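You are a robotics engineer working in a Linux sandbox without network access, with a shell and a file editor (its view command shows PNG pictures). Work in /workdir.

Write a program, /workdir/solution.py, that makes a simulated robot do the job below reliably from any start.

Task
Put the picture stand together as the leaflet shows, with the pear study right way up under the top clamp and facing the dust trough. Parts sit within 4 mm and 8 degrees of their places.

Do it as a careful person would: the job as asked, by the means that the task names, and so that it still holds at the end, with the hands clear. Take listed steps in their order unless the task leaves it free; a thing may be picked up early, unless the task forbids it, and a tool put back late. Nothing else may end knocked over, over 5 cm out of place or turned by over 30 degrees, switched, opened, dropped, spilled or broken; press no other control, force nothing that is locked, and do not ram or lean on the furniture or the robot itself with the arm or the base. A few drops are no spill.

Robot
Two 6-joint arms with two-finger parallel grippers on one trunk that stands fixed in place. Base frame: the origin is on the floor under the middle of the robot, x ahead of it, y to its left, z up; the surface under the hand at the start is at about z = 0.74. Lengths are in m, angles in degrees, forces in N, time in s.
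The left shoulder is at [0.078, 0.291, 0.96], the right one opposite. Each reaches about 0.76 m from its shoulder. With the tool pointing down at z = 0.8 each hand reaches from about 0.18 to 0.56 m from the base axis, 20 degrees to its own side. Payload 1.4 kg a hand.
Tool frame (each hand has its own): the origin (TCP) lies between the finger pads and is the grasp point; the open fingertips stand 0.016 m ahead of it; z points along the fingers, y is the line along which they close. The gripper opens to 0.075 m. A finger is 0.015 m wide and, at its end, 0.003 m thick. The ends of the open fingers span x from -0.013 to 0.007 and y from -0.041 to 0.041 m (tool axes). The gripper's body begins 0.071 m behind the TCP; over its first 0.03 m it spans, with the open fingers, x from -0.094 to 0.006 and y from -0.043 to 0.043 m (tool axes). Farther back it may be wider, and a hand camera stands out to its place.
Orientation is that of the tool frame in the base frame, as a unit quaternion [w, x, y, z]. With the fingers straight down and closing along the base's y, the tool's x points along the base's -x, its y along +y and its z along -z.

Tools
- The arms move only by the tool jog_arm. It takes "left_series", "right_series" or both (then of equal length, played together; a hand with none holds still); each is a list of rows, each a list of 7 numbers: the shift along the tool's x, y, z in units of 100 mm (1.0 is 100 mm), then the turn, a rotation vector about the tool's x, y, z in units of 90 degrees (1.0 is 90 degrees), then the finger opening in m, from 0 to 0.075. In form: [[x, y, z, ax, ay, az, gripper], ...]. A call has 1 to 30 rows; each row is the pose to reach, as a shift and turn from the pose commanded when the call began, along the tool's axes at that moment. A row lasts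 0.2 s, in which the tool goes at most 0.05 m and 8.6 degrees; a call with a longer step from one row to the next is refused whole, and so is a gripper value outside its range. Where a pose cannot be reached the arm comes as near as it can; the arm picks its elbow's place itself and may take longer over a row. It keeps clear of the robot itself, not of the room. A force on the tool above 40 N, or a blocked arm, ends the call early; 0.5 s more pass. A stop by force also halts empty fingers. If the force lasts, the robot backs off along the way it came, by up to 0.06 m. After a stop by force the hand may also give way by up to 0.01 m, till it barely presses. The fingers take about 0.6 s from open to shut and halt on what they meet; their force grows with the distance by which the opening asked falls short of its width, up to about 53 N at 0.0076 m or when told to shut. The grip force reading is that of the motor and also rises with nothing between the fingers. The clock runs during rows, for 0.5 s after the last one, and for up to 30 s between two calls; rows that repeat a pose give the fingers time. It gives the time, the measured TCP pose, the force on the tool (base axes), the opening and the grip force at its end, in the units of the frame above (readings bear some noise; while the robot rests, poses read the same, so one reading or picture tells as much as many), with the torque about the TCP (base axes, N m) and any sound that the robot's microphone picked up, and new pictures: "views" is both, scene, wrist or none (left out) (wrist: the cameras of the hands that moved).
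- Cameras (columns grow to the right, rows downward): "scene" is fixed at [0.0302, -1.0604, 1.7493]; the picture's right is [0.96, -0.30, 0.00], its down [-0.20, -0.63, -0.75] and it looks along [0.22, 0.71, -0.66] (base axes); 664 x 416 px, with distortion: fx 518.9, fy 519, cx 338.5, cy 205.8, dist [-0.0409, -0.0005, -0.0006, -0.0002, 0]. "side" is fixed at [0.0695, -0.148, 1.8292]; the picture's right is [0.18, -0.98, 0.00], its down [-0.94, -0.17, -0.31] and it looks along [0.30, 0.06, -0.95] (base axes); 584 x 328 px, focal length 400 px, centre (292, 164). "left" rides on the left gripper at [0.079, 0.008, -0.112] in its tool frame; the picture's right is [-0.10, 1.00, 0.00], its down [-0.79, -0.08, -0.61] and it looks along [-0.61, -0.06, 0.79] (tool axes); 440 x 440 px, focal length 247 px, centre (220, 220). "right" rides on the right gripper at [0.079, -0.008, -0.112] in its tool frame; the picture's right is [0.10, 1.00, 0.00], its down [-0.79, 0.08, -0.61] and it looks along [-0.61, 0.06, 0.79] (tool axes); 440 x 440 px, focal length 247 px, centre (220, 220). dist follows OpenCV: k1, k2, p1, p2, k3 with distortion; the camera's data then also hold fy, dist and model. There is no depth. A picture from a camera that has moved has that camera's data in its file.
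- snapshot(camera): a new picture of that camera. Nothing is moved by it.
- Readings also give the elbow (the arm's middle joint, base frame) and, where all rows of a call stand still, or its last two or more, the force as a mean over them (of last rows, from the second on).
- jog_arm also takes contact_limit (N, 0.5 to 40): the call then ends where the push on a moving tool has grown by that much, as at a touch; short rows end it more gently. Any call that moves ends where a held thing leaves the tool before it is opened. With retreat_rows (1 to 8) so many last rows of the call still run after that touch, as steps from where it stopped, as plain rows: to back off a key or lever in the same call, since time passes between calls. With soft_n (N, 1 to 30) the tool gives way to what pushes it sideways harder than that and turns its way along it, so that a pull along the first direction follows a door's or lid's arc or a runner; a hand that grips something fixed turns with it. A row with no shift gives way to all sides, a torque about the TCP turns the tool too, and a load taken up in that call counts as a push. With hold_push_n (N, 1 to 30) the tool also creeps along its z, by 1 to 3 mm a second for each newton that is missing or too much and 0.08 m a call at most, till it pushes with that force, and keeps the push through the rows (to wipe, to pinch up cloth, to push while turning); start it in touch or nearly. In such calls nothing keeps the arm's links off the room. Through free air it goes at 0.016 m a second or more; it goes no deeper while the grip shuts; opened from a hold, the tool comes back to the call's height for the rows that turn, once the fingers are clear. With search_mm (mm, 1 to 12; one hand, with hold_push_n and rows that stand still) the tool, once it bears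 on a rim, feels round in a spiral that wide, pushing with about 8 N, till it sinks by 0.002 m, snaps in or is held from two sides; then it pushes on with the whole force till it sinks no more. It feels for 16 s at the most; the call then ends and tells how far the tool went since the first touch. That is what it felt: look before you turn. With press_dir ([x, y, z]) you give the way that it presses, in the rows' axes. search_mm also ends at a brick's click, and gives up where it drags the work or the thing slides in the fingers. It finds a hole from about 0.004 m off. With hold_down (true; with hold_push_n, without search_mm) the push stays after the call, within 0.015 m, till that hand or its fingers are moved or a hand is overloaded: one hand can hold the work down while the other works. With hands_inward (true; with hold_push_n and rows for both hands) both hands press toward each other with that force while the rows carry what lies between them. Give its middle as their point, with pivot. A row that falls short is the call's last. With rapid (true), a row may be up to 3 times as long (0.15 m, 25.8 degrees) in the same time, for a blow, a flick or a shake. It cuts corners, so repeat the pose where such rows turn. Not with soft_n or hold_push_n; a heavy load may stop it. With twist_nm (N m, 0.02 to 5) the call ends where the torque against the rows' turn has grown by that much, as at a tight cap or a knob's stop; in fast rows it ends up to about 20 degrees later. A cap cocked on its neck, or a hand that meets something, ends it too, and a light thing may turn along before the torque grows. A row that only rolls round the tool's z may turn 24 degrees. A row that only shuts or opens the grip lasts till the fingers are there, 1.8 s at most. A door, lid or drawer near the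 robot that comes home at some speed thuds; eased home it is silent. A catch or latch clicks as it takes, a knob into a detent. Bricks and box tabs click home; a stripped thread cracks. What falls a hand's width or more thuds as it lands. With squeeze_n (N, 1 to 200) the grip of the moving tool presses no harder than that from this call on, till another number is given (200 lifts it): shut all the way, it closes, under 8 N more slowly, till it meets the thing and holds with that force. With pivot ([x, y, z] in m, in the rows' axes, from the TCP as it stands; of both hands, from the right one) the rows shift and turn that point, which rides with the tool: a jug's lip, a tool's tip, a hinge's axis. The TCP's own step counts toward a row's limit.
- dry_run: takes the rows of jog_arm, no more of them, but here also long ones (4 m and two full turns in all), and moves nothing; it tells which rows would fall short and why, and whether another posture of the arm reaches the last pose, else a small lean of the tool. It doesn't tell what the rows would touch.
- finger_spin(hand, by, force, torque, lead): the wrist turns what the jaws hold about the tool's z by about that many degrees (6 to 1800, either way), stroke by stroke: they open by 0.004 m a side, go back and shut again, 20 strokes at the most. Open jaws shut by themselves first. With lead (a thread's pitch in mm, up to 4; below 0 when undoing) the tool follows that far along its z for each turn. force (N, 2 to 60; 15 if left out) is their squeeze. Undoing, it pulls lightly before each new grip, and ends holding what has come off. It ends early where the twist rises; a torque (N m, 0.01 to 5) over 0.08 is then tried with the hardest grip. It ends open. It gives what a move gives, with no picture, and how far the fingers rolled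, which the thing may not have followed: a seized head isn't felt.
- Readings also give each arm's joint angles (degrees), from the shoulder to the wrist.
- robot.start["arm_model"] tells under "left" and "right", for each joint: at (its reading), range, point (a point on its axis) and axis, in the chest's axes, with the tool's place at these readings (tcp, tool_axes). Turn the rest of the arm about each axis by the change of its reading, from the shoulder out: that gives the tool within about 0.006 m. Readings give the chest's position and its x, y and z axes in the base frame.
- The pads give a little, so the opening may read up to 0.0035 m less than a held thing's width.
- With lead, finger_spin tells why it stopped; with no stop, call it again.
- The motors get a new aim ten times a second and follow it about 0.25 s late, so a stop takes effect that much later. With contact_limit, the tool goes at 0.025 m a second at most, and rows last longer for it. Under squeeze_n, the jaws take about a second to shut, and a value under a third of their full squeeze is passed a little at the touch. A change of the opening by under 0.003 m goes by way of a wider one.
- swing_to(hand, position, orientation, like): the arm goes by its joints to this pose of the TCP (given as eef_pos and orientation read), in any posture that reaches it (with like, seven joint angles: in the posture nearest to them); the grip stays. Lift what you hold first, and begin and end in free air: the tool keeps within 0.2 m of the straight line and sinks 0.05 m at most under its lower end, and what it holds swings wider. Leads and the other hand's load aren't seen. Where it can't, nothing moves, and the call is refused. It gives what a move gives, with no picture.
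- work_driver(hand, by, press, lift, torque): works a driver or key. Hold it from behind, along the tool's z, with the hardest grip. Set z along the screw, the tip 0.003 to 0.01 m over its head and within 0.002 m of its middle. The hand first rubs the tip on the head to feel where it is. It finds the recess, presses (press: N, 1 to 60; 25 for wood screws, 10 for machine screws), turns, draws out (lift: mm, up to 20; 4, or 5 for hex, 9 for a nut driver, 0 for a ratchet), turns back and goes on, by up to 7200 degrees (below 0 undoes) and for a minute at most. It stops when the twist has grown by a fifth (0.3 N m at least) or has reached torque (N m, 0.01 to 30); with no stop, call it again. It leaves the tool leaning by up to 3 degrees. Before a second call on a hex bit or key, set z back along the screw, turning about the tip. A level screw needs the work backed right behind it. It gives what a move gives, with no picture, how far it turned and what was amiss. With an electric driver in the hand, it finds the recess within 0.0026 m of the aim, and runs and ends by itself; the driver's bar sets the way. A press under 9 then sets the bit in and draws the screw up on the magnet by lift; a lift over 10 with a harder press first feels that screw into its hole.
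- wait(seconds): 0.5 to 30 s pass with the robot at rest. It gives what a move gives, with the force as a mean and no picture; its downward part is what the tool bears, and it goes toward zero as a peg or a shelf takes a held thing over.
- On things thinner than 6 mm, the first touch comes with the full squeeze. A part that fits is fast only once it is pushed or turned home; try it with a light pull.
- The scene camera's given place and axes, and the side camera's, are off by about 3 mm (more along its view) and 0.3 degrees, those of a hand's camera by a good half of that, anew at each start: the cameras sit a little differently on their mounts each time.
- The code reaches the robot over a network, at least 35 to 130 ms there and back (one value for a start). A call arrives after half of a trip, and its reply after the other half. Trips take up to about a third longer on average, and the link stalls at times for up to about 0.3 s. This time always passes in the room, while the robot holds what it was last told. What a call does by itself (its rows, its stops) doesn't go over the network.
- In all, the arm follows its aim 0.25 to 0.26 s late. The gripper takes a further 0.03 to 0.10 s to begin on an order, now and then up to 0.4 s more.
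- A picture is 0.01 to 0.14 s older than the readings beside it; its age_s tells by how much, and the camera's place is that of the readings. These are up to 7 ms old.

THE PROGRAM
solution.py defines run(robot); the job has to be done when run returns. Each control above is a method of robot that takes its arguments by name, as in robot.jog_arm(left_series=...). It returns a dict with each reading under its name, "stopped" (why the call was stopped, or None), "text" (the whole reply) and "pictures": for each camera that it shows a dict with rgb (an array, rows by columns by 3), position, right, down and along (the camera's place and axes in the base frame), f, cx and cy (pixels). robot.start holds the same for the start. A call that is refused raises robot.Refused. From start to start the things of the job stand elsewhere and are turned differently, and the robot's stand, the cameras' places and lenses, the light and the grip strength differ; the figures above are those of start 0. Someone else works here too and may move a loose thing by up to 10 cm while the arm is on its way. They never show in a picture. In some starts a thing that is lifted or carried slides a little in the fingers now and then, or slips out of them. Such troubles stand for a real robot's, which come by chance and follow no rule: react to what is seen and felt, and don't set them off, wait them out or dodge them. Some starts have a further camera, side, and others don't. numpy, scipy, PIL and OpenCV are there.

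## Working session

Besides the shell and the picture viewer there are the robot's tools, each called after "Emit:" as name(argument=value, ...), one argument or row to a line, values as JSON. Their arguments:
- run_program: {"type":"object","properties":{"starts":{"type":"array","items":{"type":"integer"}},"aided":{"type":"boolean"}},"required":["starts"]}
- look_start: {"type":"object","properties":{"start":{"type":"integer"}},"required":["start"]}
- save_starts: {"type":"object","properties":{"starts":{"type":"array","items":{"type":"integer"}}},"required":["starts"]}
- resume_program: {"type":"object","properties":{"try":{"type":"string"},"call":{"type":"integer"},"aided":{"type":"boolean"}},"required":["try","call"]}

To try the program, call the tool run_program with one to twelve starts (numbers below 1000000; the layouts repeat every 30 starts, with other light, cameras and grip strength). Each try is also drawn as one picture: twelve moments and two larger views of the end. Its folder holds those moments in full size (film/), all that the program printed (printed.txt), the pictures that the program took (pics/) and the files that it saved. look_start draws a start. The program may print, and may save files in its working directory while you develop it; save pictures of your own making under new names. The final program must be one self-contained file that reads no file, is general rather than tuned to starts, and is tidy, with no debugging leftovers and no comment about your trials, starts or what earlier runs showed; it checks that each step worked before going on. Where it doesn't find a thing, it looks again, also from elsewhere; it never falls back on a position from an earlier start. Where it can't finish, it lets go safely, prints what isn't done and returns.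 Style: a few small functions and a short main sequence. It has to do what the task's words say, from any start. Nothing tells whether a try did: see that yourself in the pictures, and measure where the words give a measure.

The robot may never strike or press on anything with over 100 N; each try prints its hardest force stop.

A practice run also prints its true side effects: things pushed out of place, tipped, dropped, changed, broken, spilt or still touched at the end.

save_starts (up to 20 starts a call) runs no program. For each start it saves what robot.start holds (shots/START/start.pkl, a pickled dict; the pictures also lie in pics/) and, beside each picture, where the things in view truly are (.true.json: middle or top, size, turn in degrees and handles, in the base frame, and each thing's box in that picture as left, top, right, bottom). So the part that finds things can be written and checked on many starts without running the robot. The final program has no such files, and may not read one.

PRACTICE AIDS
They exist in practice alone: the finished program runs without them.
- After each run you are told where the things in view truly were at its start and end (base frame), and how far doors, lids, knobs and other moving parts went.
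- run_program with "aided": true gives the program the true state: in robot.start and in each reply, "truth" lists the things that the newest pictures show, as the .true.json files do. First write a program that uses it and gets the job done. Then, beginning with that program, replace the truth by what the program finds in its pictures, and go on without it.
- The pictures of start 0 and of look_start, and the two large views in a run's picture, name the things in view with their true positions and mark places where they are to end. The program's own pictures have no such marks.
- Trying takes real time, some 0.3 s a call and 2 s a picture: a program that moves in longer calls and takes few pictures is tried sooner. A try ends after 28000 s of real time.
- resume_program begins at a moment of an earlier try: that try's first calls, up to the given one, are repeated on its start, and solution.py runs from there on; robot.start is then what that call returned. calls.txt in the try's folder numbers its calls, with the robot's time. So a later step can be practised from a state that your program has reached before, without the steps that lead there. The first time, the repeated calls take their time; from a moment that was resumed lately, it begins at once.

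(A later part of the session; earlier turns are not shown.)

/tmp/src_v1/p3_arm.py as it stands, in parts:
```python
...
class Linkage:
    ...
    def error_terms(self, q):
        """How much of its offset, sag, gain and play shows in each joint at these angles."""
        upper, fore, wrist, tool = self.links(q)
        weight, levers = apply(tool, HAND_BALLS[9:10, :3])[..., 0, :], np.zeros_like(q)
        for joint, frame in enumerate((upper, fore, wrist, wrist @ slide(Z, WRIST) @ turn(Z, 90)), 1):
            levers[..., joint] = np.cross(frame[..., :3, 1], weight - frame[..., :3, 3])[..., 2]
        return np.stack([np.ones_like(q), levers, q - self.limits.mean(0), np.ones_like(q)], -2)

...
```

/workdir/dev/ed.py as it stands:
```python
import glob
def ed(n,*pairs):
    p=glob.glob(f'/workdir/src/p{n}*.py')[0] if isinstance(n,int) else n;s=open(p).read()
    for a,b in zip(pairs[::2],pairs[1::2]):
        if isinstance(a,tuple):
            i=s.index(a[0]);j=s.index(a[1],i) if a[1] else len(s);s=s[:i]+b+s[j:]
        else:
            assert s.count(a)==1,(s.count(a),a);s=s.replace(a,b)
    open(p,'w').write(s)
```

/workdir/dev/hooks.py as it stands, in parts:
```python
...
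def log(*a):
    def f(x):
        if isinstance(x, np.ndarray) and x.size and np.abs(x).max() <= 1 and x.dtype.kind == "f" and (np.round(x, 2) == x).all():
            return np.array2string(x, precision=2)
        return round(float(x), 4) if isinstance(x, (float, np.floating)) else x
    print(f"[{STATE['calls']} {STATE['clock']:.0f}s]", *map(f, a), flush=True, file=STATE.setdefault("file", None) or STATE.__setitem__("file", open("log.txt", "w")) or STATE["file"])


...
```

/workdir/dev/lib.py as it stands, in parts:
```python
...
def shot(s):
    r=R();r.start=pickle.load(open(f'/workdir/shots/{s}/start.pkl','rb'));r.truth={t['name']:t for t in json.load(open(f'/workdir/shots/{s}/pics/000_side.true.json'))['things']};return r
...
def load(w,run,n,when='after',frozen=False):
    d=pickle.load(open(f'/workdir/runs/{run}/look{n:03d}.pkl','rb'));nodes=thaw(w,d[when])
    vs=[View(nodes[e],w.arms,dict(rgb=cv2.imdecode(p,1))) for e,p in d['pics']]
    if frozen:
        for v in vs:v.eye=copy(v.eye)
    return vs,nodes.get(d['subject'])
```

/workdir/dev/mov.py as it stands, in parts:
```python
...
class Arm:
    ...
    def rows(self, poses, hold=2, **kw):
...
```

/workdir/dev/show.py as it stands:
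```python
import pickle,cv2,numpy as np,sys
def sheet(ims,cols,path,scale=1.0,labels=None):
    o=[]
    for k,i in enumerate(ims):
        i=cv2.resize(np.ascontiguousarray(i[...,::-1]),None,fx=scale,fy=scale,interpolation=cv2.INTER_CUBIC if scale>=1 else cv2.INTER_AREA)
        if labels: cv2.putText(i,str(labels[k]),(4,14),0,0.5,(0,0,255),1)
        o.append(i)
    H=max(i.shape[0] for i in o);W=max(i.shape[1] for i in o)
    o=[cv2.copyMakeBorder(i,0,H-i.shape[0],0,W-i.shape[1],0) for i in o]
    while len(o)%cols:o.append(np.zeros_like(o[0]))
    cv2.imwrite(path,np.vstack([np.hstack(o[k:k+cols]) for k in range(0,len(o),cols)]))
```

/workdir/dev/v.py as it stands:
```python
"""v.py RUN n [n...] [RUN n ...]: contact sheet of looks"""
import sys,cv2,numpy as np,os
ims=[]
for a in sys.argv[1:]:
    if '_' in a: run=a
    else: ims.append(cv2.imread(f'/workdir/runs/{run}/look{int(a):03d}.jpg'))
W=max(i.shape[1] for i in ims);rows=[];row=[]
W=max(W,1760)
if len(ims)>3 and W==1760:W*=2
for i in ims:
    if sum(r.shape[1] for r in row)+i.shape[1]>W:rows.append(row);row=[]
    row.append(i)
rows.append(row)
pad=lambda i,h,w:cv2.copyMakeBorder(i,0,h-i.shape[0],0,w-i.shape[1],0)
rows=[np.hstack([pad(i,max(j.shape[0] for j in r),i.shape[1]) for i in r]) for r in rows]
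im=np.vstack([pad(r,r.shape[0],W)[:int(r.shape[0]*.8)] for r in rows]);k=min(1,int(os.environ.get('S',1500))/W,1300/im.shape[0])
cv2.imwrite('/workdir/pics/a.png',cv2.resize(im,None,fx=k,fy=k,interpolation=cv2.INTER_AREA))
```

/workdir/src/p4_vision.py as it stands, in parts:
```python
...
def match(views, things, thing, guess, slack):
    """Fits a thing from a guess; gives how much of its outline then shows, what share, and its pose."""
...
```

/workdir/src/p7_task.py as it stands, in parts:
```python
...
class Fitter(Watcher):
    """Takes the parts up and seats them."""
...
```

```bash
cd /workdir && git init -q 2>/dev/null; cp -r src /tmp/src_018
cat > dev/s <<'E'
#!/usr/bin/env python3
"""s RUNS... : one line per step"""
import sys,re,os
for r in sys.argv[1:]:
    print('##',os.path.basename(r),end='')
    for l in open(r+'/log.txt'):
        m=re.match(r'\[(\d+) (\d+)s\] (.*)',l)
        if not m:continue
        n,t,x=m.groups();v=[float(a) for a in re.findall(r'-?\d+\.\d+',x)]
        if x.startswith('====='):print(f'\n{n} {x.split(" state")[0].split()[-1][:4]}',end=' ')
        elif x.startswith('plan_pick'):print('P'+str(min(float(a) for a in re.findall(r'\((\d+\.\d)',x))),end=' ')
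        elif x.startswith('plan_hand'):print('H',end=' ')
        elif x.startswith('presence ['):print('F',min(v),end=' ')
        elif x.startswith('presence'):print(('s' if 'foot' in x else '')+'%d'%round(100*v[-1]),end=' ')
        elif x.startswith('grasp error'):print('g%.0f'%sum(a*a for a in v[:3])**.5,end=' ')
        elif x.startswith('in hand') and max(map(abs,v[:6]))>3.5:print('ih',[round(a) for a in v[:6:2]],end=' ')
        elif x.startswith('seen'):print('z%.0f'%v[2],end=' ')
        elif x.startswith('down'):print('v',end='')
        elif x.startswith('seated'):print(' S%.2f/%.2f'%(v[0],v[1]),end=' ')
        elif x.startswith('identify'):print('id',x.split(' [')[0].split()[-1][:4],v[0],end=' ')
        elif x.startswith('board'):print('B',max(v[:12]),end=' ')
        elif x.startswith(('TROUBLE','SOUND')):print('!!',x[8:75],end=' ')
        elif x.startswith('end'):print('\n'+x)
E
chmod +x dev/s; dev/s runs/018_*
```

```text
## 018_start0B 0.79 F 0.64 id ledg 0.76 id trou 0.69 id clam 0.87 
24 upri P2.2 57 g1 61 
44 upri 62 s65 59 s75 53 z-18 v S0.65/0.71 
72 upri P2.2 61 g0 57 
92 upri 63 s69 56 s70 67 z-23 v S0.74/0.79 
123 ledg P8.3 67 g1 ih [5, 2, 1] 51 
140 ledg H ih [-4, 2, 0] 52 g6 
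164 ledg ih [2, 4, 2] 59 s66 ih [2, 5, 1] 60 s67 ih [2, 5, 1] 64 z-40 vvvvvvv S0.74/0.73 
206 trou P2.8 52 g1 60 
226 trou 65 s66 61 s65 57 z-5 v S0.60/0.62 
257 stud P17.2 67 g1 58 
276 stud H 64 g1 
296 stud H 60 g3 
320 stud ih [4, 0, 0] 64 s68 ih [4, 0, 0] 67 s71 64 z-9 v S0.77/0.70 
350 clam P4.9 64 g2 50 
370 clam 59 s67 62 s72 64 z-35 v S0.58/0.71 
end cpu 77.079 real 1059.2665
## 018_start15B 0.82 F 0.56 id clam 0.85 id trou 0.72 id ledg 0.79 
24 upri P2.2 66 g1 48 
43 upri 57 s74 62 s72 67 z-18 v S0.72/0.72 
71 upri P2.2 60 g2 47 
90 upri ih [3, 4, -2] 51 s78 ih [7, 7, -2] 67 s80 ih [7, 7, -2] 53 z-14 v S0.78/0.82 
119 ledg P10.2 60 g2 65 
138 ledg H 59 g5 
160 ledg 67 s76 66 s74 70 z-34 vvvvvvv S0.74/0.75 
208 trou P2.8 60 g2 48 
227 trou ih [-1, 7, -2] 63 s67 ih [-1, 7, -2] 64 s67 ih [-1, 8, -2] 62 z-6 v S0.62/0.65 
257 stud P17.1 56 g2 ih [3, -5, 1] 62 
277 stud H ih [3, -4, 1] 59 g2 
300 stud H 61 g4 
324 stud ih [5, 1, 1] 64 s78 ih [5, 1, 0] 66 s75 ih [6, 2, 0] 64 z-10 v S0.76/0.78 
355 clam P7.5 67 g1 59 
373 clam H ih [-4, 2, -1] 61 g2 
393 clam ih [4, 5, 1] 66 s76 ih [5, 5, 5] 61 s76 ih [4, 5, 5] 67 z4 ih [5, 4, 5] 64 s76 ih [4, 5, 5] 57 z-38 v S0.50/0.75 
442 clam P4.3 72 g1 
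457 clam v S0.49/0.66 
465 clam P4.3 70 g1 
481 clam v S0.58/0.77 
489 clam P4.3 63 g1 
507 clam v S0.65/0.78 
end cpu 86.1441 real 1353.1023
## 018_start21B 0.81 F 0.55 id clam 0.89 id trou 0.74 id ledg 0.75 
23 upri P2.3 61 g1 68 
41 upri 72 s79 63 s79 56 z-17 v S0.79/0.79 
71 upri P2.2 62 g2 54 
89 upri ih [-5, 1, 0] 63 s83 ih [-5, 0, -1] 61 s82 ih [-4, 1, 0] 61 z-35 v S0.80/0.79 
117 ledg P9.3 65 g1 !! stopped in row 7 (right hand): the held thing left the tool; the co  S0.27/0.31 F 0.57 id ledg 0.77 
170 ledg P8.7 67 g2 69 
190 ledg H !! stopped in row 14 (right hand): the held thing left the tool; the c  S0.24/0.39 F 0.59 id ledg 0.8 
224 ledg P8.7 68 g1 73 
246 ledg H 71 g2 
269 ledg 69 s79 65 s83 71 z-32 vvvvvvvvvv S0.72/0.72 
349 trou P2.8 54 g2 63 
374 trou 61 s73 62 s76 59 z-5 v S0.67/0.67 
406 stud P5.1 60 g3 ih [-3, -4, -1] 65 
432 stud 68 s77 65 s82 66 z-8 v S0.79/0.79 
462 clam P6.3 65 g2 ih [4, -1, 4] 64 
485 clam ih [4, 0, 7] 67 s65 ih [4, 1, 7] 68 s56 ih [4, 1, 7] 70 z-35 v S0.52/0.65 
end cpu 98.6332 real 1311.2003
## 018_start27B 0.78 F 0.59 id ledg 0.75 id clam 0.9 id trou 0.68 
23 upri P2.2 67 g1 62 
41 upri 61 s76 60 s72 59 z-21 v S0.80/0.80 
70 upri P2.2 64 g1 ih [-4, -1, 0] 55 
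89 upri 56 s82 ih [-5, -2, 0] 59 s82 56 z-21 v S0.75/0.74 
116 ledg P8.0 68 g1 59 
134 ledg H ih [-4, 4, 0] 64 g5 
155 ledg ih [4, 3, 1] 65 s79 ih [4, 3, 0] 57 s80 ih [4, 4, 0] 62 z-46 vvvvvvv S0.70/0.74 
191 trou P2.9 49 g1 68 
211 trou 66 s73 65 s74 59 z-5 v S0.66/0.68 
239 stud P5.9 61 g2 63 
259 stud !! the right arm finds no clear way F 0.44 
277 stud 59 s76 64 s82 63 z-9 v S0.79/0.82 
309 clam P5.9 54 g2 56 
329 clam 59 s66 58 s64 52 z-25 v S0.51/0.68 
359 clam P4.2 68 g2 
378 clam v S0.47/0.65 
385 clam P4.3 66 g1 
403 clam v S0.57/0.76 
411 clam P4.2 64 g2 
426 clam v S0.49/0.62 
434 clam P4.2 65 g2 
452 clam v S0.51/0.61 
end cpu 86.1968 real 1272.4412
## 018_start5B 0.79 F 0.65 id ledg 0.78 id trou 0.77 id clam 0.87 
24 upri P2.2 59 g2 ih [7, 4, -1] 63 
42 upri ih [9, 5, -1] 65 s74 ih [8, 4, -1] 72 s75 ih [8, 4, -1] 60 z-16 v S0.77/0.77 
75 upri P2.1 60 g2 59 
95 upri ih [-2, 1, 0] 62 s81 ih [-2, 0, 0] 65 s81 ih [-1, 0, 0] 65 z-23 v S0.81/0.82 
124 ledg P8.0 66 g2 62 
144 ledg H 62 g0 
162 ledg 68 s83 62 s82 61 z-48 vvvvv S0.76/0.76 
199 trou P3.2 61 g2 64 
220 trou 38 !! the dust trough is not where it should be F 0.37 
243 trou 66 s73 65 s71 66 z-5 v S0.65/0.65 
271 stud P4.6 64 g2 70 
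290 stud 65 s74 70 s78 ih [0, 4, 0] 66 z-7 v S0.77/0.80 
320 clam P7.2 71 g2 ih [-2, -1, 0] 62 
339 clam ih [-3, -1, 5] 68 s83 ih [-2, 0, 4] 65 s81 ih [-3, 0, 4] 67 z-36 v S0.55/0.68 
end cpu 75.6001 real 1080.9302
## 018_start8B 0.74 F 0.44 id trou 0.47 F 0.44 id trou 0.39 F 0.44 id trou 0.51 id upri 0.14 
end cpu 40.7388 real 193.0442
```

```bash
cd /workdir && for s in 0 5 15 21 27; do grep seated runs/018_start$s/log.txt | tail -n +6; done; X=zzz W=200 dev/l 018_start8 0 26; grep "\] look" runs/018_start27/log.txt | tail -1;  S=1700 ./py dev/v.py 018_start8 6
```

```text
[398 791s] seated 0.58 0.71 [-0.4  0.4 -0.2  0.1  4.3  0.1] foot [19.9  0.1 -1.4 -0.3  0.1  0.0]
[369 777s] seated 0.55 0.68 [ 0.4  1.0 -0.2 -0.2  5.2  0.0] foot [20.1  0.3 -1.6 -0.3  0.3  0.1]
[442 840s] seated 0.5 0.75 [ 0.2  0.2 -0.1  0.0  5.6 -0.0] foot [20.3  0.0 -1.4 -0.1  0.2  0.1]
[465 886s] seated 0.49 0.66 [-0.4  0.0  0.2 -0.1  4.7 -0.3] foot [20.0  0.0 -1.5  0.1  0.9  0.5]
[489 930s] seated 0.58 0.77 [-0.2  0.2 -0.3  0.4  4.9  0.1] foot [20.1  0.1 -1.7 -0.1  0.9  0.0]
[515 982s] seated 0.65 0.78 [ 0.2  0.1 -0.6  0.4  5.8  0.2] foot [20.2  0.1 -1.6 -0.0  0.7 -0.0]
[406 745s] seated 0.67 0.67 [ 0.3  0.7 -0.1  0.3 -0.4  0.3] foot [20.4 -0.1 -0.6 -0.2  0.0  0.0]
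[462 847s] seated 0.79 0.79 [-0.0  0.3 -0.4  0.0 -0.2  0.3] foot [20.4 -0.4 -1.4 -0.2  0.4 -0.1]
[514 938s] seated 0.52 0.65 [-1.5  0.8  0.3 -0.4  4.3 -0.6] foot [19.9 -0.1 -1.4  0.0  0.6  0.3]
[359 739s] seated 0.51 0.68 [-0.9 -0.0  0.0  0.1  4.5  0.0] foot [19.7 -0.3 -1.8 -0.3  0.3  0.2]
[385 786s] seated 0.47 0.65 [-1.7  0.0  0.6 -0.6  5.2 -0.7] foot [19.7  0.0 -1.7 -0.2  0.3  0.2]
[411 837s] seated 0.57 0.76 [ 0.1  0.5 -0.5 -0.2  5.7  0.3] foot [20.3 -0.1 -1.6 -0.2  0.1  0.1]
[434 887s] seated 0.49 0.62 [-1.3 -0.4  0.4 -0.2  4.5 -0.6] foot [19.7 -0.3 -1.7 -0.1  0.3  0.2]
[460 934s] seated 0.51 0.61 [-1.2  0.4  0.3 -0.1  4.0 -0.2] foot [19.6 -0.3 -1.7 -0.1  0.5  0.3]
[2 1s] board [0.16 0.25 0.25 0.36 0.74 0.24 0.74 0.55 0.36 0.48 0.28 0.33] [ 408.7 -100.7  750.0    0.0    0.0   -0.3]
[9 23s] orient left [0.74] [ -2.8   3.0 -11.9  -0.8   1.5  -2.6]
[9 23s] look 1 ['left'] None
[12 27s] orient left [0.64 0.64 0.64 0.64] [-0.7  2.9 -1.8 -0.3  0.3  0.2]
[12 27s] look 2 ['left'] None
[19 48s] orient right [0.81] [ 1.9  8.8  4.5 -2.9  0.7 -2.1]
[19 48s] look 3 ['right'] None
[21 50s] orient right [0.83] [ 0.3  0.1  0.2 -0.0 -0.0 -0.0]
[21 50s] look 4 ['right'] None
[23 51s] orient scene [0.75] [ 1.0 -1.2 -0.6 -0.1 -0.1  0.0]
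[23 51s] look 5 ['scene'] None
[23 51s] presence [('foot', 0.77), ('pright', 0.44), ('pright', 0.55), (' study', 0.64)]
[23 51s] identify dust trough [('rough', 13, 0.47), ('rough', -10, 0.44), ('rough', -13, 0.43)] [ 281.6 -465.9  761.9    6.1   -0.1  -21.4]
[23 51s] look 6 ['left', 'left', 'right', 'right', 'scene'] None
  File "solution.py", line 1447, in run
    _run(Logged(robot))
    ~~~~^^^^^^^^^^^^^^^
  File "solution.py", line 1318, in run
    fitter.survey()
    ~~~~~~~~~~~~~^^
  File "solution.py", line 1439, in survey
    return _survey(self)
  File "solution.py", line 1048, in survey
    return self.find()
           ~~~~~~~~~^^
  File "solution.py", line 1095, in find
    raise Trouble(f"the {missing[0].name} is not to be seen")
<run_path>.Trouble: the right upright is not to be seen

[460 934s] look 56 ['left', 'right'] ('top clamp', [0.39, 0.49])
```

View /workdir/pics/a.png

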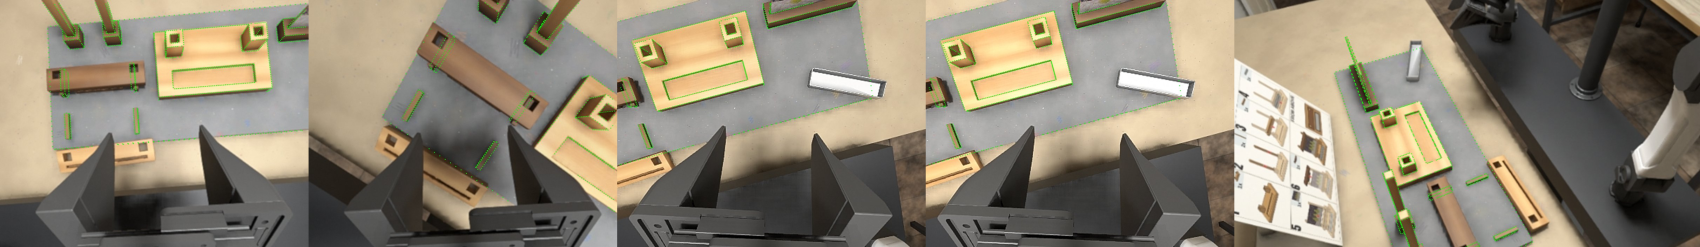

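```bash
cd /workdir && W=190 X='orient|match|\] look|presence' dev/l 018_start21 117 232; grep -h -A12 plan_handover runs/018_start{0,15,27}/log.txt | grep -E "plan_handover|grasp err" | cut -c1-140; cat > dev/t22.py <<'E'
from lib import *
M=pickle.load(open(f'runs/{sys.argv[1]}/moves.pkl','rb'))
for m in M:
    if int(sys.argv[2])<=m[0]<=int(sys.argv[3]):print(m[0],m[1],m[3].round(1),(m[2]-m[3]).round(1),m[4][:3],m[5])
E
./py dev/t22.py 018_start0 146 161; ./py dev/t22.py 018_start21 128 134;./py dev/t22.py 018_start21 190 194
```

```text
[117 230s] seated 0.8 0.79 [-0.0 -0.4  1.6  0.2  0.3 -1.0] foot [20.3 -0.4 -1.1 -0.0  0.4 -0.1]
[117 230s] ========= ledge state 117 real 312
[117 230s] plan_pick ledge [(16.7, 'left', 'pad[0, 0, 7] z[0.0, -0.0, -1.0] x[0.0, -1.0, 0.0]'), (9.3, 'right', 'pad[0, -35, 7] z[0.0, -0.0, -1.0] x[-0.0, 1.0, -0.0]')]
[134 270s] grasp error [ 0.7  0.5  0.0  0.0 -0.1  1.0]
[135 271s] closed 0.0495 [ 0.9  0.2  0.2 -0.2 -0.1  1.0]
[137 274s] STOPPED stopped in row 7 (right hand): the held thing left the tool; the commanded pose is now the measured one
[137 274s] TROUBLE stopped in row 7 (right hand): the held thing left the tool; the commanded pose is now the measured one
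[148 290s] seated 0.27 0.31 [  7.0  -0.1 184.3  -0.9  -0.9   5.6] foot [20.5 -0.9 -1.3 -0.2 -0.0 -0.0]
[170 339s] identify ledge [('ledge', 258, 0.77), ('ledge', 105, 0.6), ('ledge', 105, 0.6)] [ 266.4 -132.6  760.8    4.9   -0.5 -171.3]
[170 339s] ========= ledge state 170 real 404
[170 339s] plan_pick ledge [(16.4, 'left', 'pad[0, 0, 7] z[-0.0, 0.5, -0.87] x[0.0, -0.87, -0.5]'), (8.7, 'right', 'pad[0, 0, 7] z[-0.0, 0.26, -0.97] x[-0.0, 0.97, 0.26]')]
[184 372s] grasp error [ 0.6 -0.2  1.6  0.0  0.2 -0.1]
[185 374s] closed 0.0495 [ 0.9  0.5  1.5 -0.1  0.3 -0.3]
[190 378s] in hand [ 0.7 -1.1  0.3  0.2 -0.6 -0.5] 0.0495
[190 378s] ========= ledge state 190 real 444
[190 378s] placing cost inf
[191 385s] plan_handover ledge 6.3 pad[0, 95, 2] z[0.0, -0.87, -0.5] x[-0.0, 0.5, -0.87]
[192 389s] STOPPED stopped in row 14 (right hand): the held thing left the tool; the commanded pose is now the measured one
[192 389s] TROUBLE stopped in row 14 (right hand): the held thing left the tool; the commanded pose is now the measured one
[201 401s] seated 0.24 0.39 [-0.4 -2.6 85.8  2.5  0.2  6.2] foot [20.6 -0.9 -1.5 -0.1  0.4 -0.0]
[224 454s] identify ledge [('ledge', 275, 0.8), ('ledge', 108, 0.59), ('ledge', 107, 0.59)] [ 265.1 -109.1  763.4  -20.4   -3.4  164.5]
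[224 454s] ========= ledge state 224 real 533
[224 454s] plan_pick ledge [(15.0, 'left', 'pad[0, -95, 7] z[-0.0, 0.87, -0.5] x[0.0, -0.5, -0.87]'), (8.7, 'right', 'pad[0, 0, 7] z[-0.0, 0.26, -0.97] x[-0.0, 0.97, 0.26]')]
[141 295s] plan_handover ledge 5.0 pad[0, 95, 7] z[0.0, -0.87, -0.5] x[-0.0, 0.5, -0.87]
[159 326s] grasp error [-3.5  1.6 -4.6 -0.7 -0.6  0.7]
[278 566s] plan_handover pear study 7.9 pad[0, 35, 0] z[0.0, -1.0, 0.0] x[0.0, 0.0, 1.0]
[291 591s] grasp error [-0.5  0.7  0.4 -0.2 -0.2  0.0]
[298 606s] plan_handover pear study 4.3 pad[0, 0, 45] z[-0.0, 0.5, -0.87] x[0.0, -0.87, -0.5]
[315 632s] grasp error [-2.2  0.7 -1.9  0.3 -0.4 -0.4]
[139 286s] plan_handover ledge 7.3 pad[0, 95, 7] z[0.0, -0.97, -0.26] x[-0.0, 0.26, -0.97]
[155 311s] grasp error [-3.2  2.4 -3.2 -0.8 -0.3  0.7]
[279 542s] plan_handover pear study 8.2 pad[0, 35, 0] z[0.0, -0.97, 0.26] x[0.0, -0.26, -0.97]
[295 580s] grasp error [-0.2  2.0  1.2 -0.4 -0.1 -0.1]
[302 594s] plan_handover pear study 4.5 pad[0, 0, 45] z[-0.0, 0.26, -0.97] x[0.0, -0.97, -0.26]
[319 618s] grasp error [-3.3  0.0 -1.8  0.2 -0.5 -0.7]
[374 725s] plan_handover top clamp 4.5 pad[0, 65, 7] z[0.0, -1.0, 0.0] x[0.0, -0.0, -1.0]
[388 758s] grasp error [-0.7  1.1 -1.4 -0.4  0.1 -0.1]
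[135 289s] plan_handover ledge 5.5 pad[0, 95, 7] z[0.0, -0.87, -0.5] x[-0.0, 0.5, -0.87]
[150 317s] grasp error [-4.1  3.0 -1.4 -0.2 -0.9 -0.8]
149 left [ 20.5 -31.5 115.6  43.4  55.8 -63.5] [-0.3  0.3  0.5 -0.7 -0.2 -0.8] [-0.5  0.   0.3] 0.0681
152 left [ 23.  -30.  117.3  39.6  58.1 -61.4] [ 0.5  0.2  0.7 -1.1  1.   0.5] [ 1.7 -0.8  1.8] 0.0681
153 left [ 23.2 -32.2 117.   39.3  58.1 -61.7] [ 0.4 -0.2  0.9 -1.   0.9  0.2] [1.9 1.3 1.3] 0.0681
154 left [ 23.3 -29.9 117.3  38.9  58.4 -61.5] [ 0.1  0.2  0.7 -0.7  0.7  0.3] [-0.6  0.8  2.2] 0.0681
155 left [ 23.3 -31.9 117.3  39.   58.5 -61.5] [-0.3 -0.5  0.6 -0.5  0.2  0.1] [1.3 0.4 0.9] 0.0681
156 left [ 27.1 -27.5 119.3  33.   61.6 -58.7] [ 0.   0.4  0.7 -0.8  0.3  0.2] [-0.5  0.9  1.2] 0.0681
157 left [ 26.8 -29.3 119.2  33.1  61.2 -58.9] [-0.1 -0.3  0.9 -1.  -0.9 -0.5] [ 1.8 -0.7  2.5] 0.0681
158 left [ 27.  -27.1 119.3  33.   61.  -59.3] [-0.2  0.1  0.9 -1.  -0.8 -0.4] [0.6 0.  1.3] 0.0681
159 left [ 26.7 -29.3 119.3  33.   60.8 -59.3] [-0.1 -0.4  0.9 -1.  -0.3  0.4] [ 0.9 -0.9  2.2] 0.0681
160 left [ 26.6 -29.2 119.3  33.2  60.5 -59.1] [-0.  -0.5  0.8 -1.2 -0.   0.2] [ 0.9 -1.3  2. ] 0.0498
161 left [ 26.8 -29.2 119.4  33.   60.7 -59.1] [-0.2 -0.3 -0.6 -2.  -0.8 -0.1] [ 1.5 -0.9 -0.8] 0.0498
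129 right [ 60.7  21.1 126.2  27.  102.4 -18.9] [ 3.4  2.5 -0.2 -2.4 -1.6 -4.6] [ 0.3 -0.7  1.7] 0.0679
130 right [ 61.9  21.4 126.3  25.9 101.9 -20.4] [ 3.4  2.8 -1.8 -1.9 -1.4 -4.8] [-1.8 -2.5  0.6] 0.0679
131 right [ 62.6  21.9 125.8  25.6 102.  -21.6] [ 3.5  2.7 -1.7 -1.8 -1.6 -4.6] [-1.2 -3.1  0.3] 0.0679
132 right [ 63.   22.5 125.1  25.7 101.8 -22. ] [ 3.5  2.4 -1.1 -2.1 -1.5 -4.6] [-0.6 -1.8  0.6] 0.0679
133 right [ 62.3  26.9 126.2  20.  101.5 -22.9] [ 3.   2.6 -0.4 -1.9 -1.4 -4.6] [-0.5  0.4  0.5] 0.0679
134 right [ 62.6  27.  126.2  19.7 101.5 -23.1] [ 3.3  2.6 -1.3 -1.7 -1.2 -4.4] [ 0.  -1.3  0.3] 0.0679
191 left [-60.7  -0.1  92.5  82.5  90.1  -0.3] [ 0.3  1.2  1.9 -1.9  0.6  0.9] [-1.  -2.7 -2.9] 0.0752
192 right [ 48.4  13.8 111.7  49.6  95.4  -0.3] [ 0. -0. -0.  0.  0. -0.] [-1.3 -1.1  1.2] 0.0
193 left [-60.7  -0.3  91.4  83.9  90.1  -0.5] [-0.   0.2  1.2 -1.4 -0.1  0.2] [ 0.7 -1.3 -1.9] 0.0752
194 left [-60.7  -0.6  90.3  85.3  90.1  -0.5] [ 0.   0.3  1.1 -1.4  0.   0. ] [ 1.2 -0.4 -1.8] 0.0752
```

```bash
cd /workdir && cat > dev/t24.py <<'E'
from lib import *
for r in sys.argv[1:]:
    M=pickle.load(open(f'{r}/moves.pkl','rb'))
    for name in ('left','right'):
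        m=[x for x in M if x[1]==name];d=np.array([x[2]-x[3] for x in m]);out=[]
        for k in range(0,len(m)-7,16):out.append('%d:%.1f'%(m[k][0],np.abs(np.median(d[k:k+16],0)[[0,5]]).max()))
        print(r[5:],name,' '.join(out))
E
./py dev/t24.py runs/018_*; ./py dev/t22.py 018_start21 60 128 | grep right; ls runs/018_start21 | grep -v look | head -40 | tr '\n' ' '
```

```text
018_start0 left 3:0.4 87:0.0 119:0.2 161:0.2 195:0.2 281:0.4 354:0.2
018_start0 right 4:0.3 52:0.1 125:0.1 211:0.3 246:0.1 296:0.2 327:0.2
018_start15 left 3:0.1 141:0.2 175:0.1 203:0.3 294:0.4 385:0.4 413:0.2 438:0.2 476:0.2 503:0.2
018_start15 right 4:0.1 51:0.3 84:0.0 115:0.0 164:0.1 243:0.2 274:0.2 319:0.2 351:0.1 439:0.2
018_start21 left 3:0.2 86:0.4 138:0.3 194:0.9 259:1.2 287:0.9 324:0.5 408:0.6 479:1.4
018_start21 right 4:0.0 50:0.1 92:3.8 143:0.1 195:0.6 239:0.7 362:1.2 392:0.6 424:1.1 455:0.5
018_start27 left 3:0.1 85:0.0 137:0.3 172:0.2 216:0.6 315:0.1 348:0.7 378:0.1 404:0.1 430:0.2
018_start27 right 4:0.4 55:0.3 121:0.1 196:0.1 233:0.2 287:0.1 333:0.3
018_start5 left 3:0.4 90:0.0 132:0.4 179:0.2 224:0.0 324:0.6
018_start5 right 4:0.1 52:0.0 99:0.2 166:0.2 252:0.3 285:0.3
018_start8 left 3:0.2
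018_start8 right 4:0.5
60 right [ -3.4   4.8 139.3 -20.   90.   -1.8] [ 0.7  1.  -0.9  1.6 -1.   1.5] [-1.5 -2.7  0.2] 0.017
61 right [ -7.2   6.2 145.4 -31.3  84.2   0.2] [-0.1  1.1  1.1  1.5 -1.9  1.3] [ 1.3 -0.3  2.3] 0.017
65 right [ -7.8  10.2 146.9 -37.2  83.5   0.2] [-0.   1.5  1.  -1.2 -0.5  0.4] [-3.3  0.   4.7] 0.017
66 right [ -7.8  10.2 146.9 -37.3  83.6   0.2] [-0.  -0.1 -0.2 -0.4 -0.2  0. ] [-1.   0.6  0.7] 0.017
67 right [ -7.7  10.2 146.9 -37.3  83.7   0.2] [-0.1  0.  -0.   0.  -0.1 -0. ] [-0.5  0.2  0.8] 0.0352
68 right [ -8.2   3.4 150.8 -35.1  83.1   0.1] [-0.5 -1.4  0.7  1.6 -0.6 -0.8] [ 3.6  1.2 -2.1] 0.0352
74 right [-60.3  -0.6  95.4  80.1  90.1  -0.2] [-0.1 -0.5 -1.   0.5  0.6 -0.4] [ 0.1  1.2 -1.2] 0.0352
77 right [10.9 55.  44.  69.1 42.3 61.2] [ 0.2  1.5 -1.  -0.   0.1  0.7] [-7.7 -0.6 -1. ] 0.0352
90 right [-59.8  -0.4  95.3  79.8  90.3   0.1] [-0.6 -0.7  0.3 -0.4  0.4 -0.7] [ 2.7 -1.9  1.9] 0.0352
92 right [  9.4 -21.6 119.3  44.7  94.2  95. ] [ 0.5 -0.4  0.5 -0.8  0.6  0.7] [ 2.2 -0.4  2.2] 0.0352
114 right [  5.2 -23.6 140.1  26.7  84.6 100. ] [-0.2 -0.3  0.5 -0.9 -0.6  0.6] [2.1 1.  1.4] 0.0352
120 right [-60.2   0.6  95.3  80.3  90.1  -0.2] [-0.2  0.5 -0.9  0.3  0.6 -0.4] [-1.4  2.7 -3.1] 0.0352
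121 right [-60.2   0.6  95.2  80.4  90.1  -0.2] [-0.2  0.5 -0.8  0.2  0.6 -0.4] [-1.5  2.1 -2.1] 0.0679
123 right [ 61.2  18.7 125.1  30.  102.7 -18.4] [ 3.3  2.6 -0.6 -1.8 -1.4 -4.5] [ 0.8 -0.6  2. ] 0.0679
calls.txt film film.png log.txt moves.pkl pics printed.txt solution.py state117.pkl state137.pkl state170.pkl state190.pkl state192.pkl state224.pkl state23.pkl state246.pkl state269.pkl state349.pkl state374.pkl state406.pkl state41.pkl state432.pkl state462.pkl state485.pkl state71.pkl state89.pkl 
```

```bash
cd /workdir && cat > solution.py <<'E'
def run(robot):
    print(robot.start["text"][:900]); print(list(robot.start))
    r = robot.jog_arm(right_series=[[0,0,0,0,0,0,.068]]); print(r["text"][:300]); print(list(r))
    raise SystemExit("probe only")
E
cat > dev/t25.py <<'E'
from lib import *
w=Fitter(shot(0));a=w.arms[0];rows=[]
for r in glob.glob('runs/018_*'):
    if '21' in r: continue
    M=pickle.load(open(f'{r}/moves.pkl','rb'))
    for name in ('left','right'):
        m=[x for x in M if x[1]==name]
        for p,x in zip(m,m[1:]):
            if abs(x[5]-p[5])<.001 and not any(abs(x[5]-o)<.001 for o in (.017,.0495,.0021,.0046)) and np.abs(x[3]-p[3]).max()<10: rows.append((x[3],x[3]-p[3],x[2]-x[3]))
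Q,D,E=map(np.array,zip(*rows));L=a.error_terms(Q)[:,1]
for j in range(6):
    k=np.abs(D[:,j])>.7;f=E[k,j]*np.sign(D[k,j]);l=np.abs(L[k,j]) if j not in(0,5) else Q[k,1];o=np.argsort(l)
    print(j,k.sum(),' '.join('%.2f:%.2f(%.2f)'%(np.median(l[c]),np.median(f[c]),np.std(f[c])) for c in np.array_split(o,6)))
E
./py dev/t25.py
```

```text
0 103 -26.39:0.32(0.17) 11.59:0.37(0.14) 29.14:0.30(0.10) 37.52:0.26(0.12) 47.32:0.13(0.15) 57.76:0.21(0.14)
1 136 0.20:0.38(0.19) 0.22:0.55(0.23) 0.32:0.98(0.26) 0.41:1.19(0.23) 0.48:1.57(0.30) 0.55:1.51(0.28)
2 110 0.22:0.68(0.33) 0.26:0.82(0.57) 0.28:0.81(0.35) 0.31:0.91(0.51) 0.32:0.91(0.53) 0.34:0.80(0.43)
3 122 0.01:0.71(0.31) 0.03:0.77(0.32) 0.06:0.73(0.40) 0.07:0.64(0.43) 0.09:0.80(0.29) 0.10:0.97(0.42)
4 75 0.00:0.57(0.20) 0.01:0.64(0.25) 0.02:0.66(0.29) 0.02:0.61(0.17) 0.03:0.77(0.20) 0.03:0.84(0.19)
5 94 -26.95:0.59(0.23) 11.00:0.59(0.18) 27.51:0.62(0.22) 37.13:0.54(0.16) 41.86:0.59(0.17) 53.71:0.54(0.25)
```

Emit:
resume_program(
  try="018_start21",
  call=122,
  aided=true,
)

```text
start 21: the program crashed; ended at 253 s after 1 calls; force stops 0; side effects: none; picture: runs/019_start21/film.png
truly, at the start (base frame, m): square upright middle [0.518, 0.06, 0.864], turned -90.0 degrees; square upright middle [0.518, -0.03, 0.864], turned -90.0 degrees; grooved ledge middle [0.245, -0.102, 0.756], turned 90.0 degrees; small pear study middle [0.493, -0.515, 0.819], turned -90.0 degrees; top clamp middle [0.413, 0.01, 0.768], turned -90.0 degrees; dust trough middle [0.293, -0.576, 0.761], turned -115.0 degrees; picture stand work board middle [0.413, -0.25, 0.76], turned -90.0 degrees; stand foot middle [0.433, -0.25, 0.779], turned -90.0 degrees
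truly, at the end (base frame, m): square upright middle [0.463, -0.165, 0.882], turned -180.0 degrees; square upright middle [0.463, -0.335, 0.882], turned -90.0 degrees; grooved ledge middle [0.245, -0.102, 0.756], turned 90.0 degrees; small pear study middle [0.493, -0.515, 0.819], turned -90.0 degrees; top clamp middle [0.413, 0.01, 0.768], turned -90.0 degrees; dust trough middle [0.293, -0.576, 0.761], turned -115.0 degrees; picture stand work board middle [0.413, -0.25, 0.76], turned -90.0 degrees; stand foot middle [0.433, -0.25, 0.779], turned -90.0 degrees
clock: 251.8
left_eef_pos: [0.1797, 0.5131, 1.0208]
left_orientation: [0.038, -0.503, 0.863, 0.024]
left_ft_force: [1.5, 1.2, 0.4]
left_wrist_torque: [0.03, -0.02, 0.01]
left_gripper_width: 0.0352
left_grasp_force: 0.1
left_joint angles: [-60.5, -0.6, 0.0, 95.2, 80.2, 90.1, -0.1]
left_elbow: [0.068, 0.3158, 1.2246]
right_eef_pos: [0.2626, -0.1152, 0.8327]
right_orientation: [0.086, -0.485, 0.865, -0.092]
right_ft_force: [0.0, -0.6, 1.1]
right_wrist_torque: [0.01, 0.03, -0.02]
right_gripper_width: 0.0681
right_grasp_force: 0.1
right_joint angles: [51.7, 14.7, 0.0, 124.3, 35.8, 103.6, -7.5]
right_elbow: [0.1122, -0.2343, 1.2136]
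right joints allow a turn about the tool's z of: [130.0, -50.0]
chest position: [-0.0002, 0.0, 0.9599]
chest axes: [[1.0, 0.0, 0.0], [0.0, 1.0, 0.0], [0.0, 0.0, 1.0]]
['stopped', 'text', 'clock', 'left_eef_pos', 'left_orientation', 'left_ft_force', 'left_wrist_torque', 'left_gripper_width', 'left_grasp_force', 'left_joint angles', 'left_elbow', 'right_eef_pos', 'right_orientation', 'right_ft_force', 'right_wrist_torque', 'right_gripper_width', 'right_grasp_force', 'right_joint angles', 'right_elbow', "right joints allow a turn about the tool's z of", 'chest position', 'chest axes', 'truth', 'pictures', 'arm_model']
clock: 252.5
left_eef_pos: [0.1797, 0.5131, 1.0208]
left_orientation: [0.038, -0.503, 0.863, 0.024]
left_ft_force: [1.8, 1.5, 0.4]
left_mean force: [1.09, 1.53, 1.03]
left_wrist_torque: [0.01, -0.04, -0.01]
left_gripper_width: 0.0352
left_grasp_force: 0.0
left_joint angles: [-60.5, -0.6, 0.0, 95.2, 
['stopped', 'text', 'clock', 'left_eef_pos', 'left_orientation', 'left_ft_force', 'left_mean force', 'left_wrist_torque', 'left_gripper_width', 'left_grasp_force', 'left_joint angles', 'left_elbow', 'right_eef_pos', 'right_orientation', 'right_ft_force', 'right_mean force', 'right_wrist_torque', 'right_gripper_width', 'right_grasp_force', 'right_joint angles', 'right_elbow', "right joints allow a turn about the tool's z of", 'chest position', 'chest axes', 'truth', 'pictures']
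probe only
```

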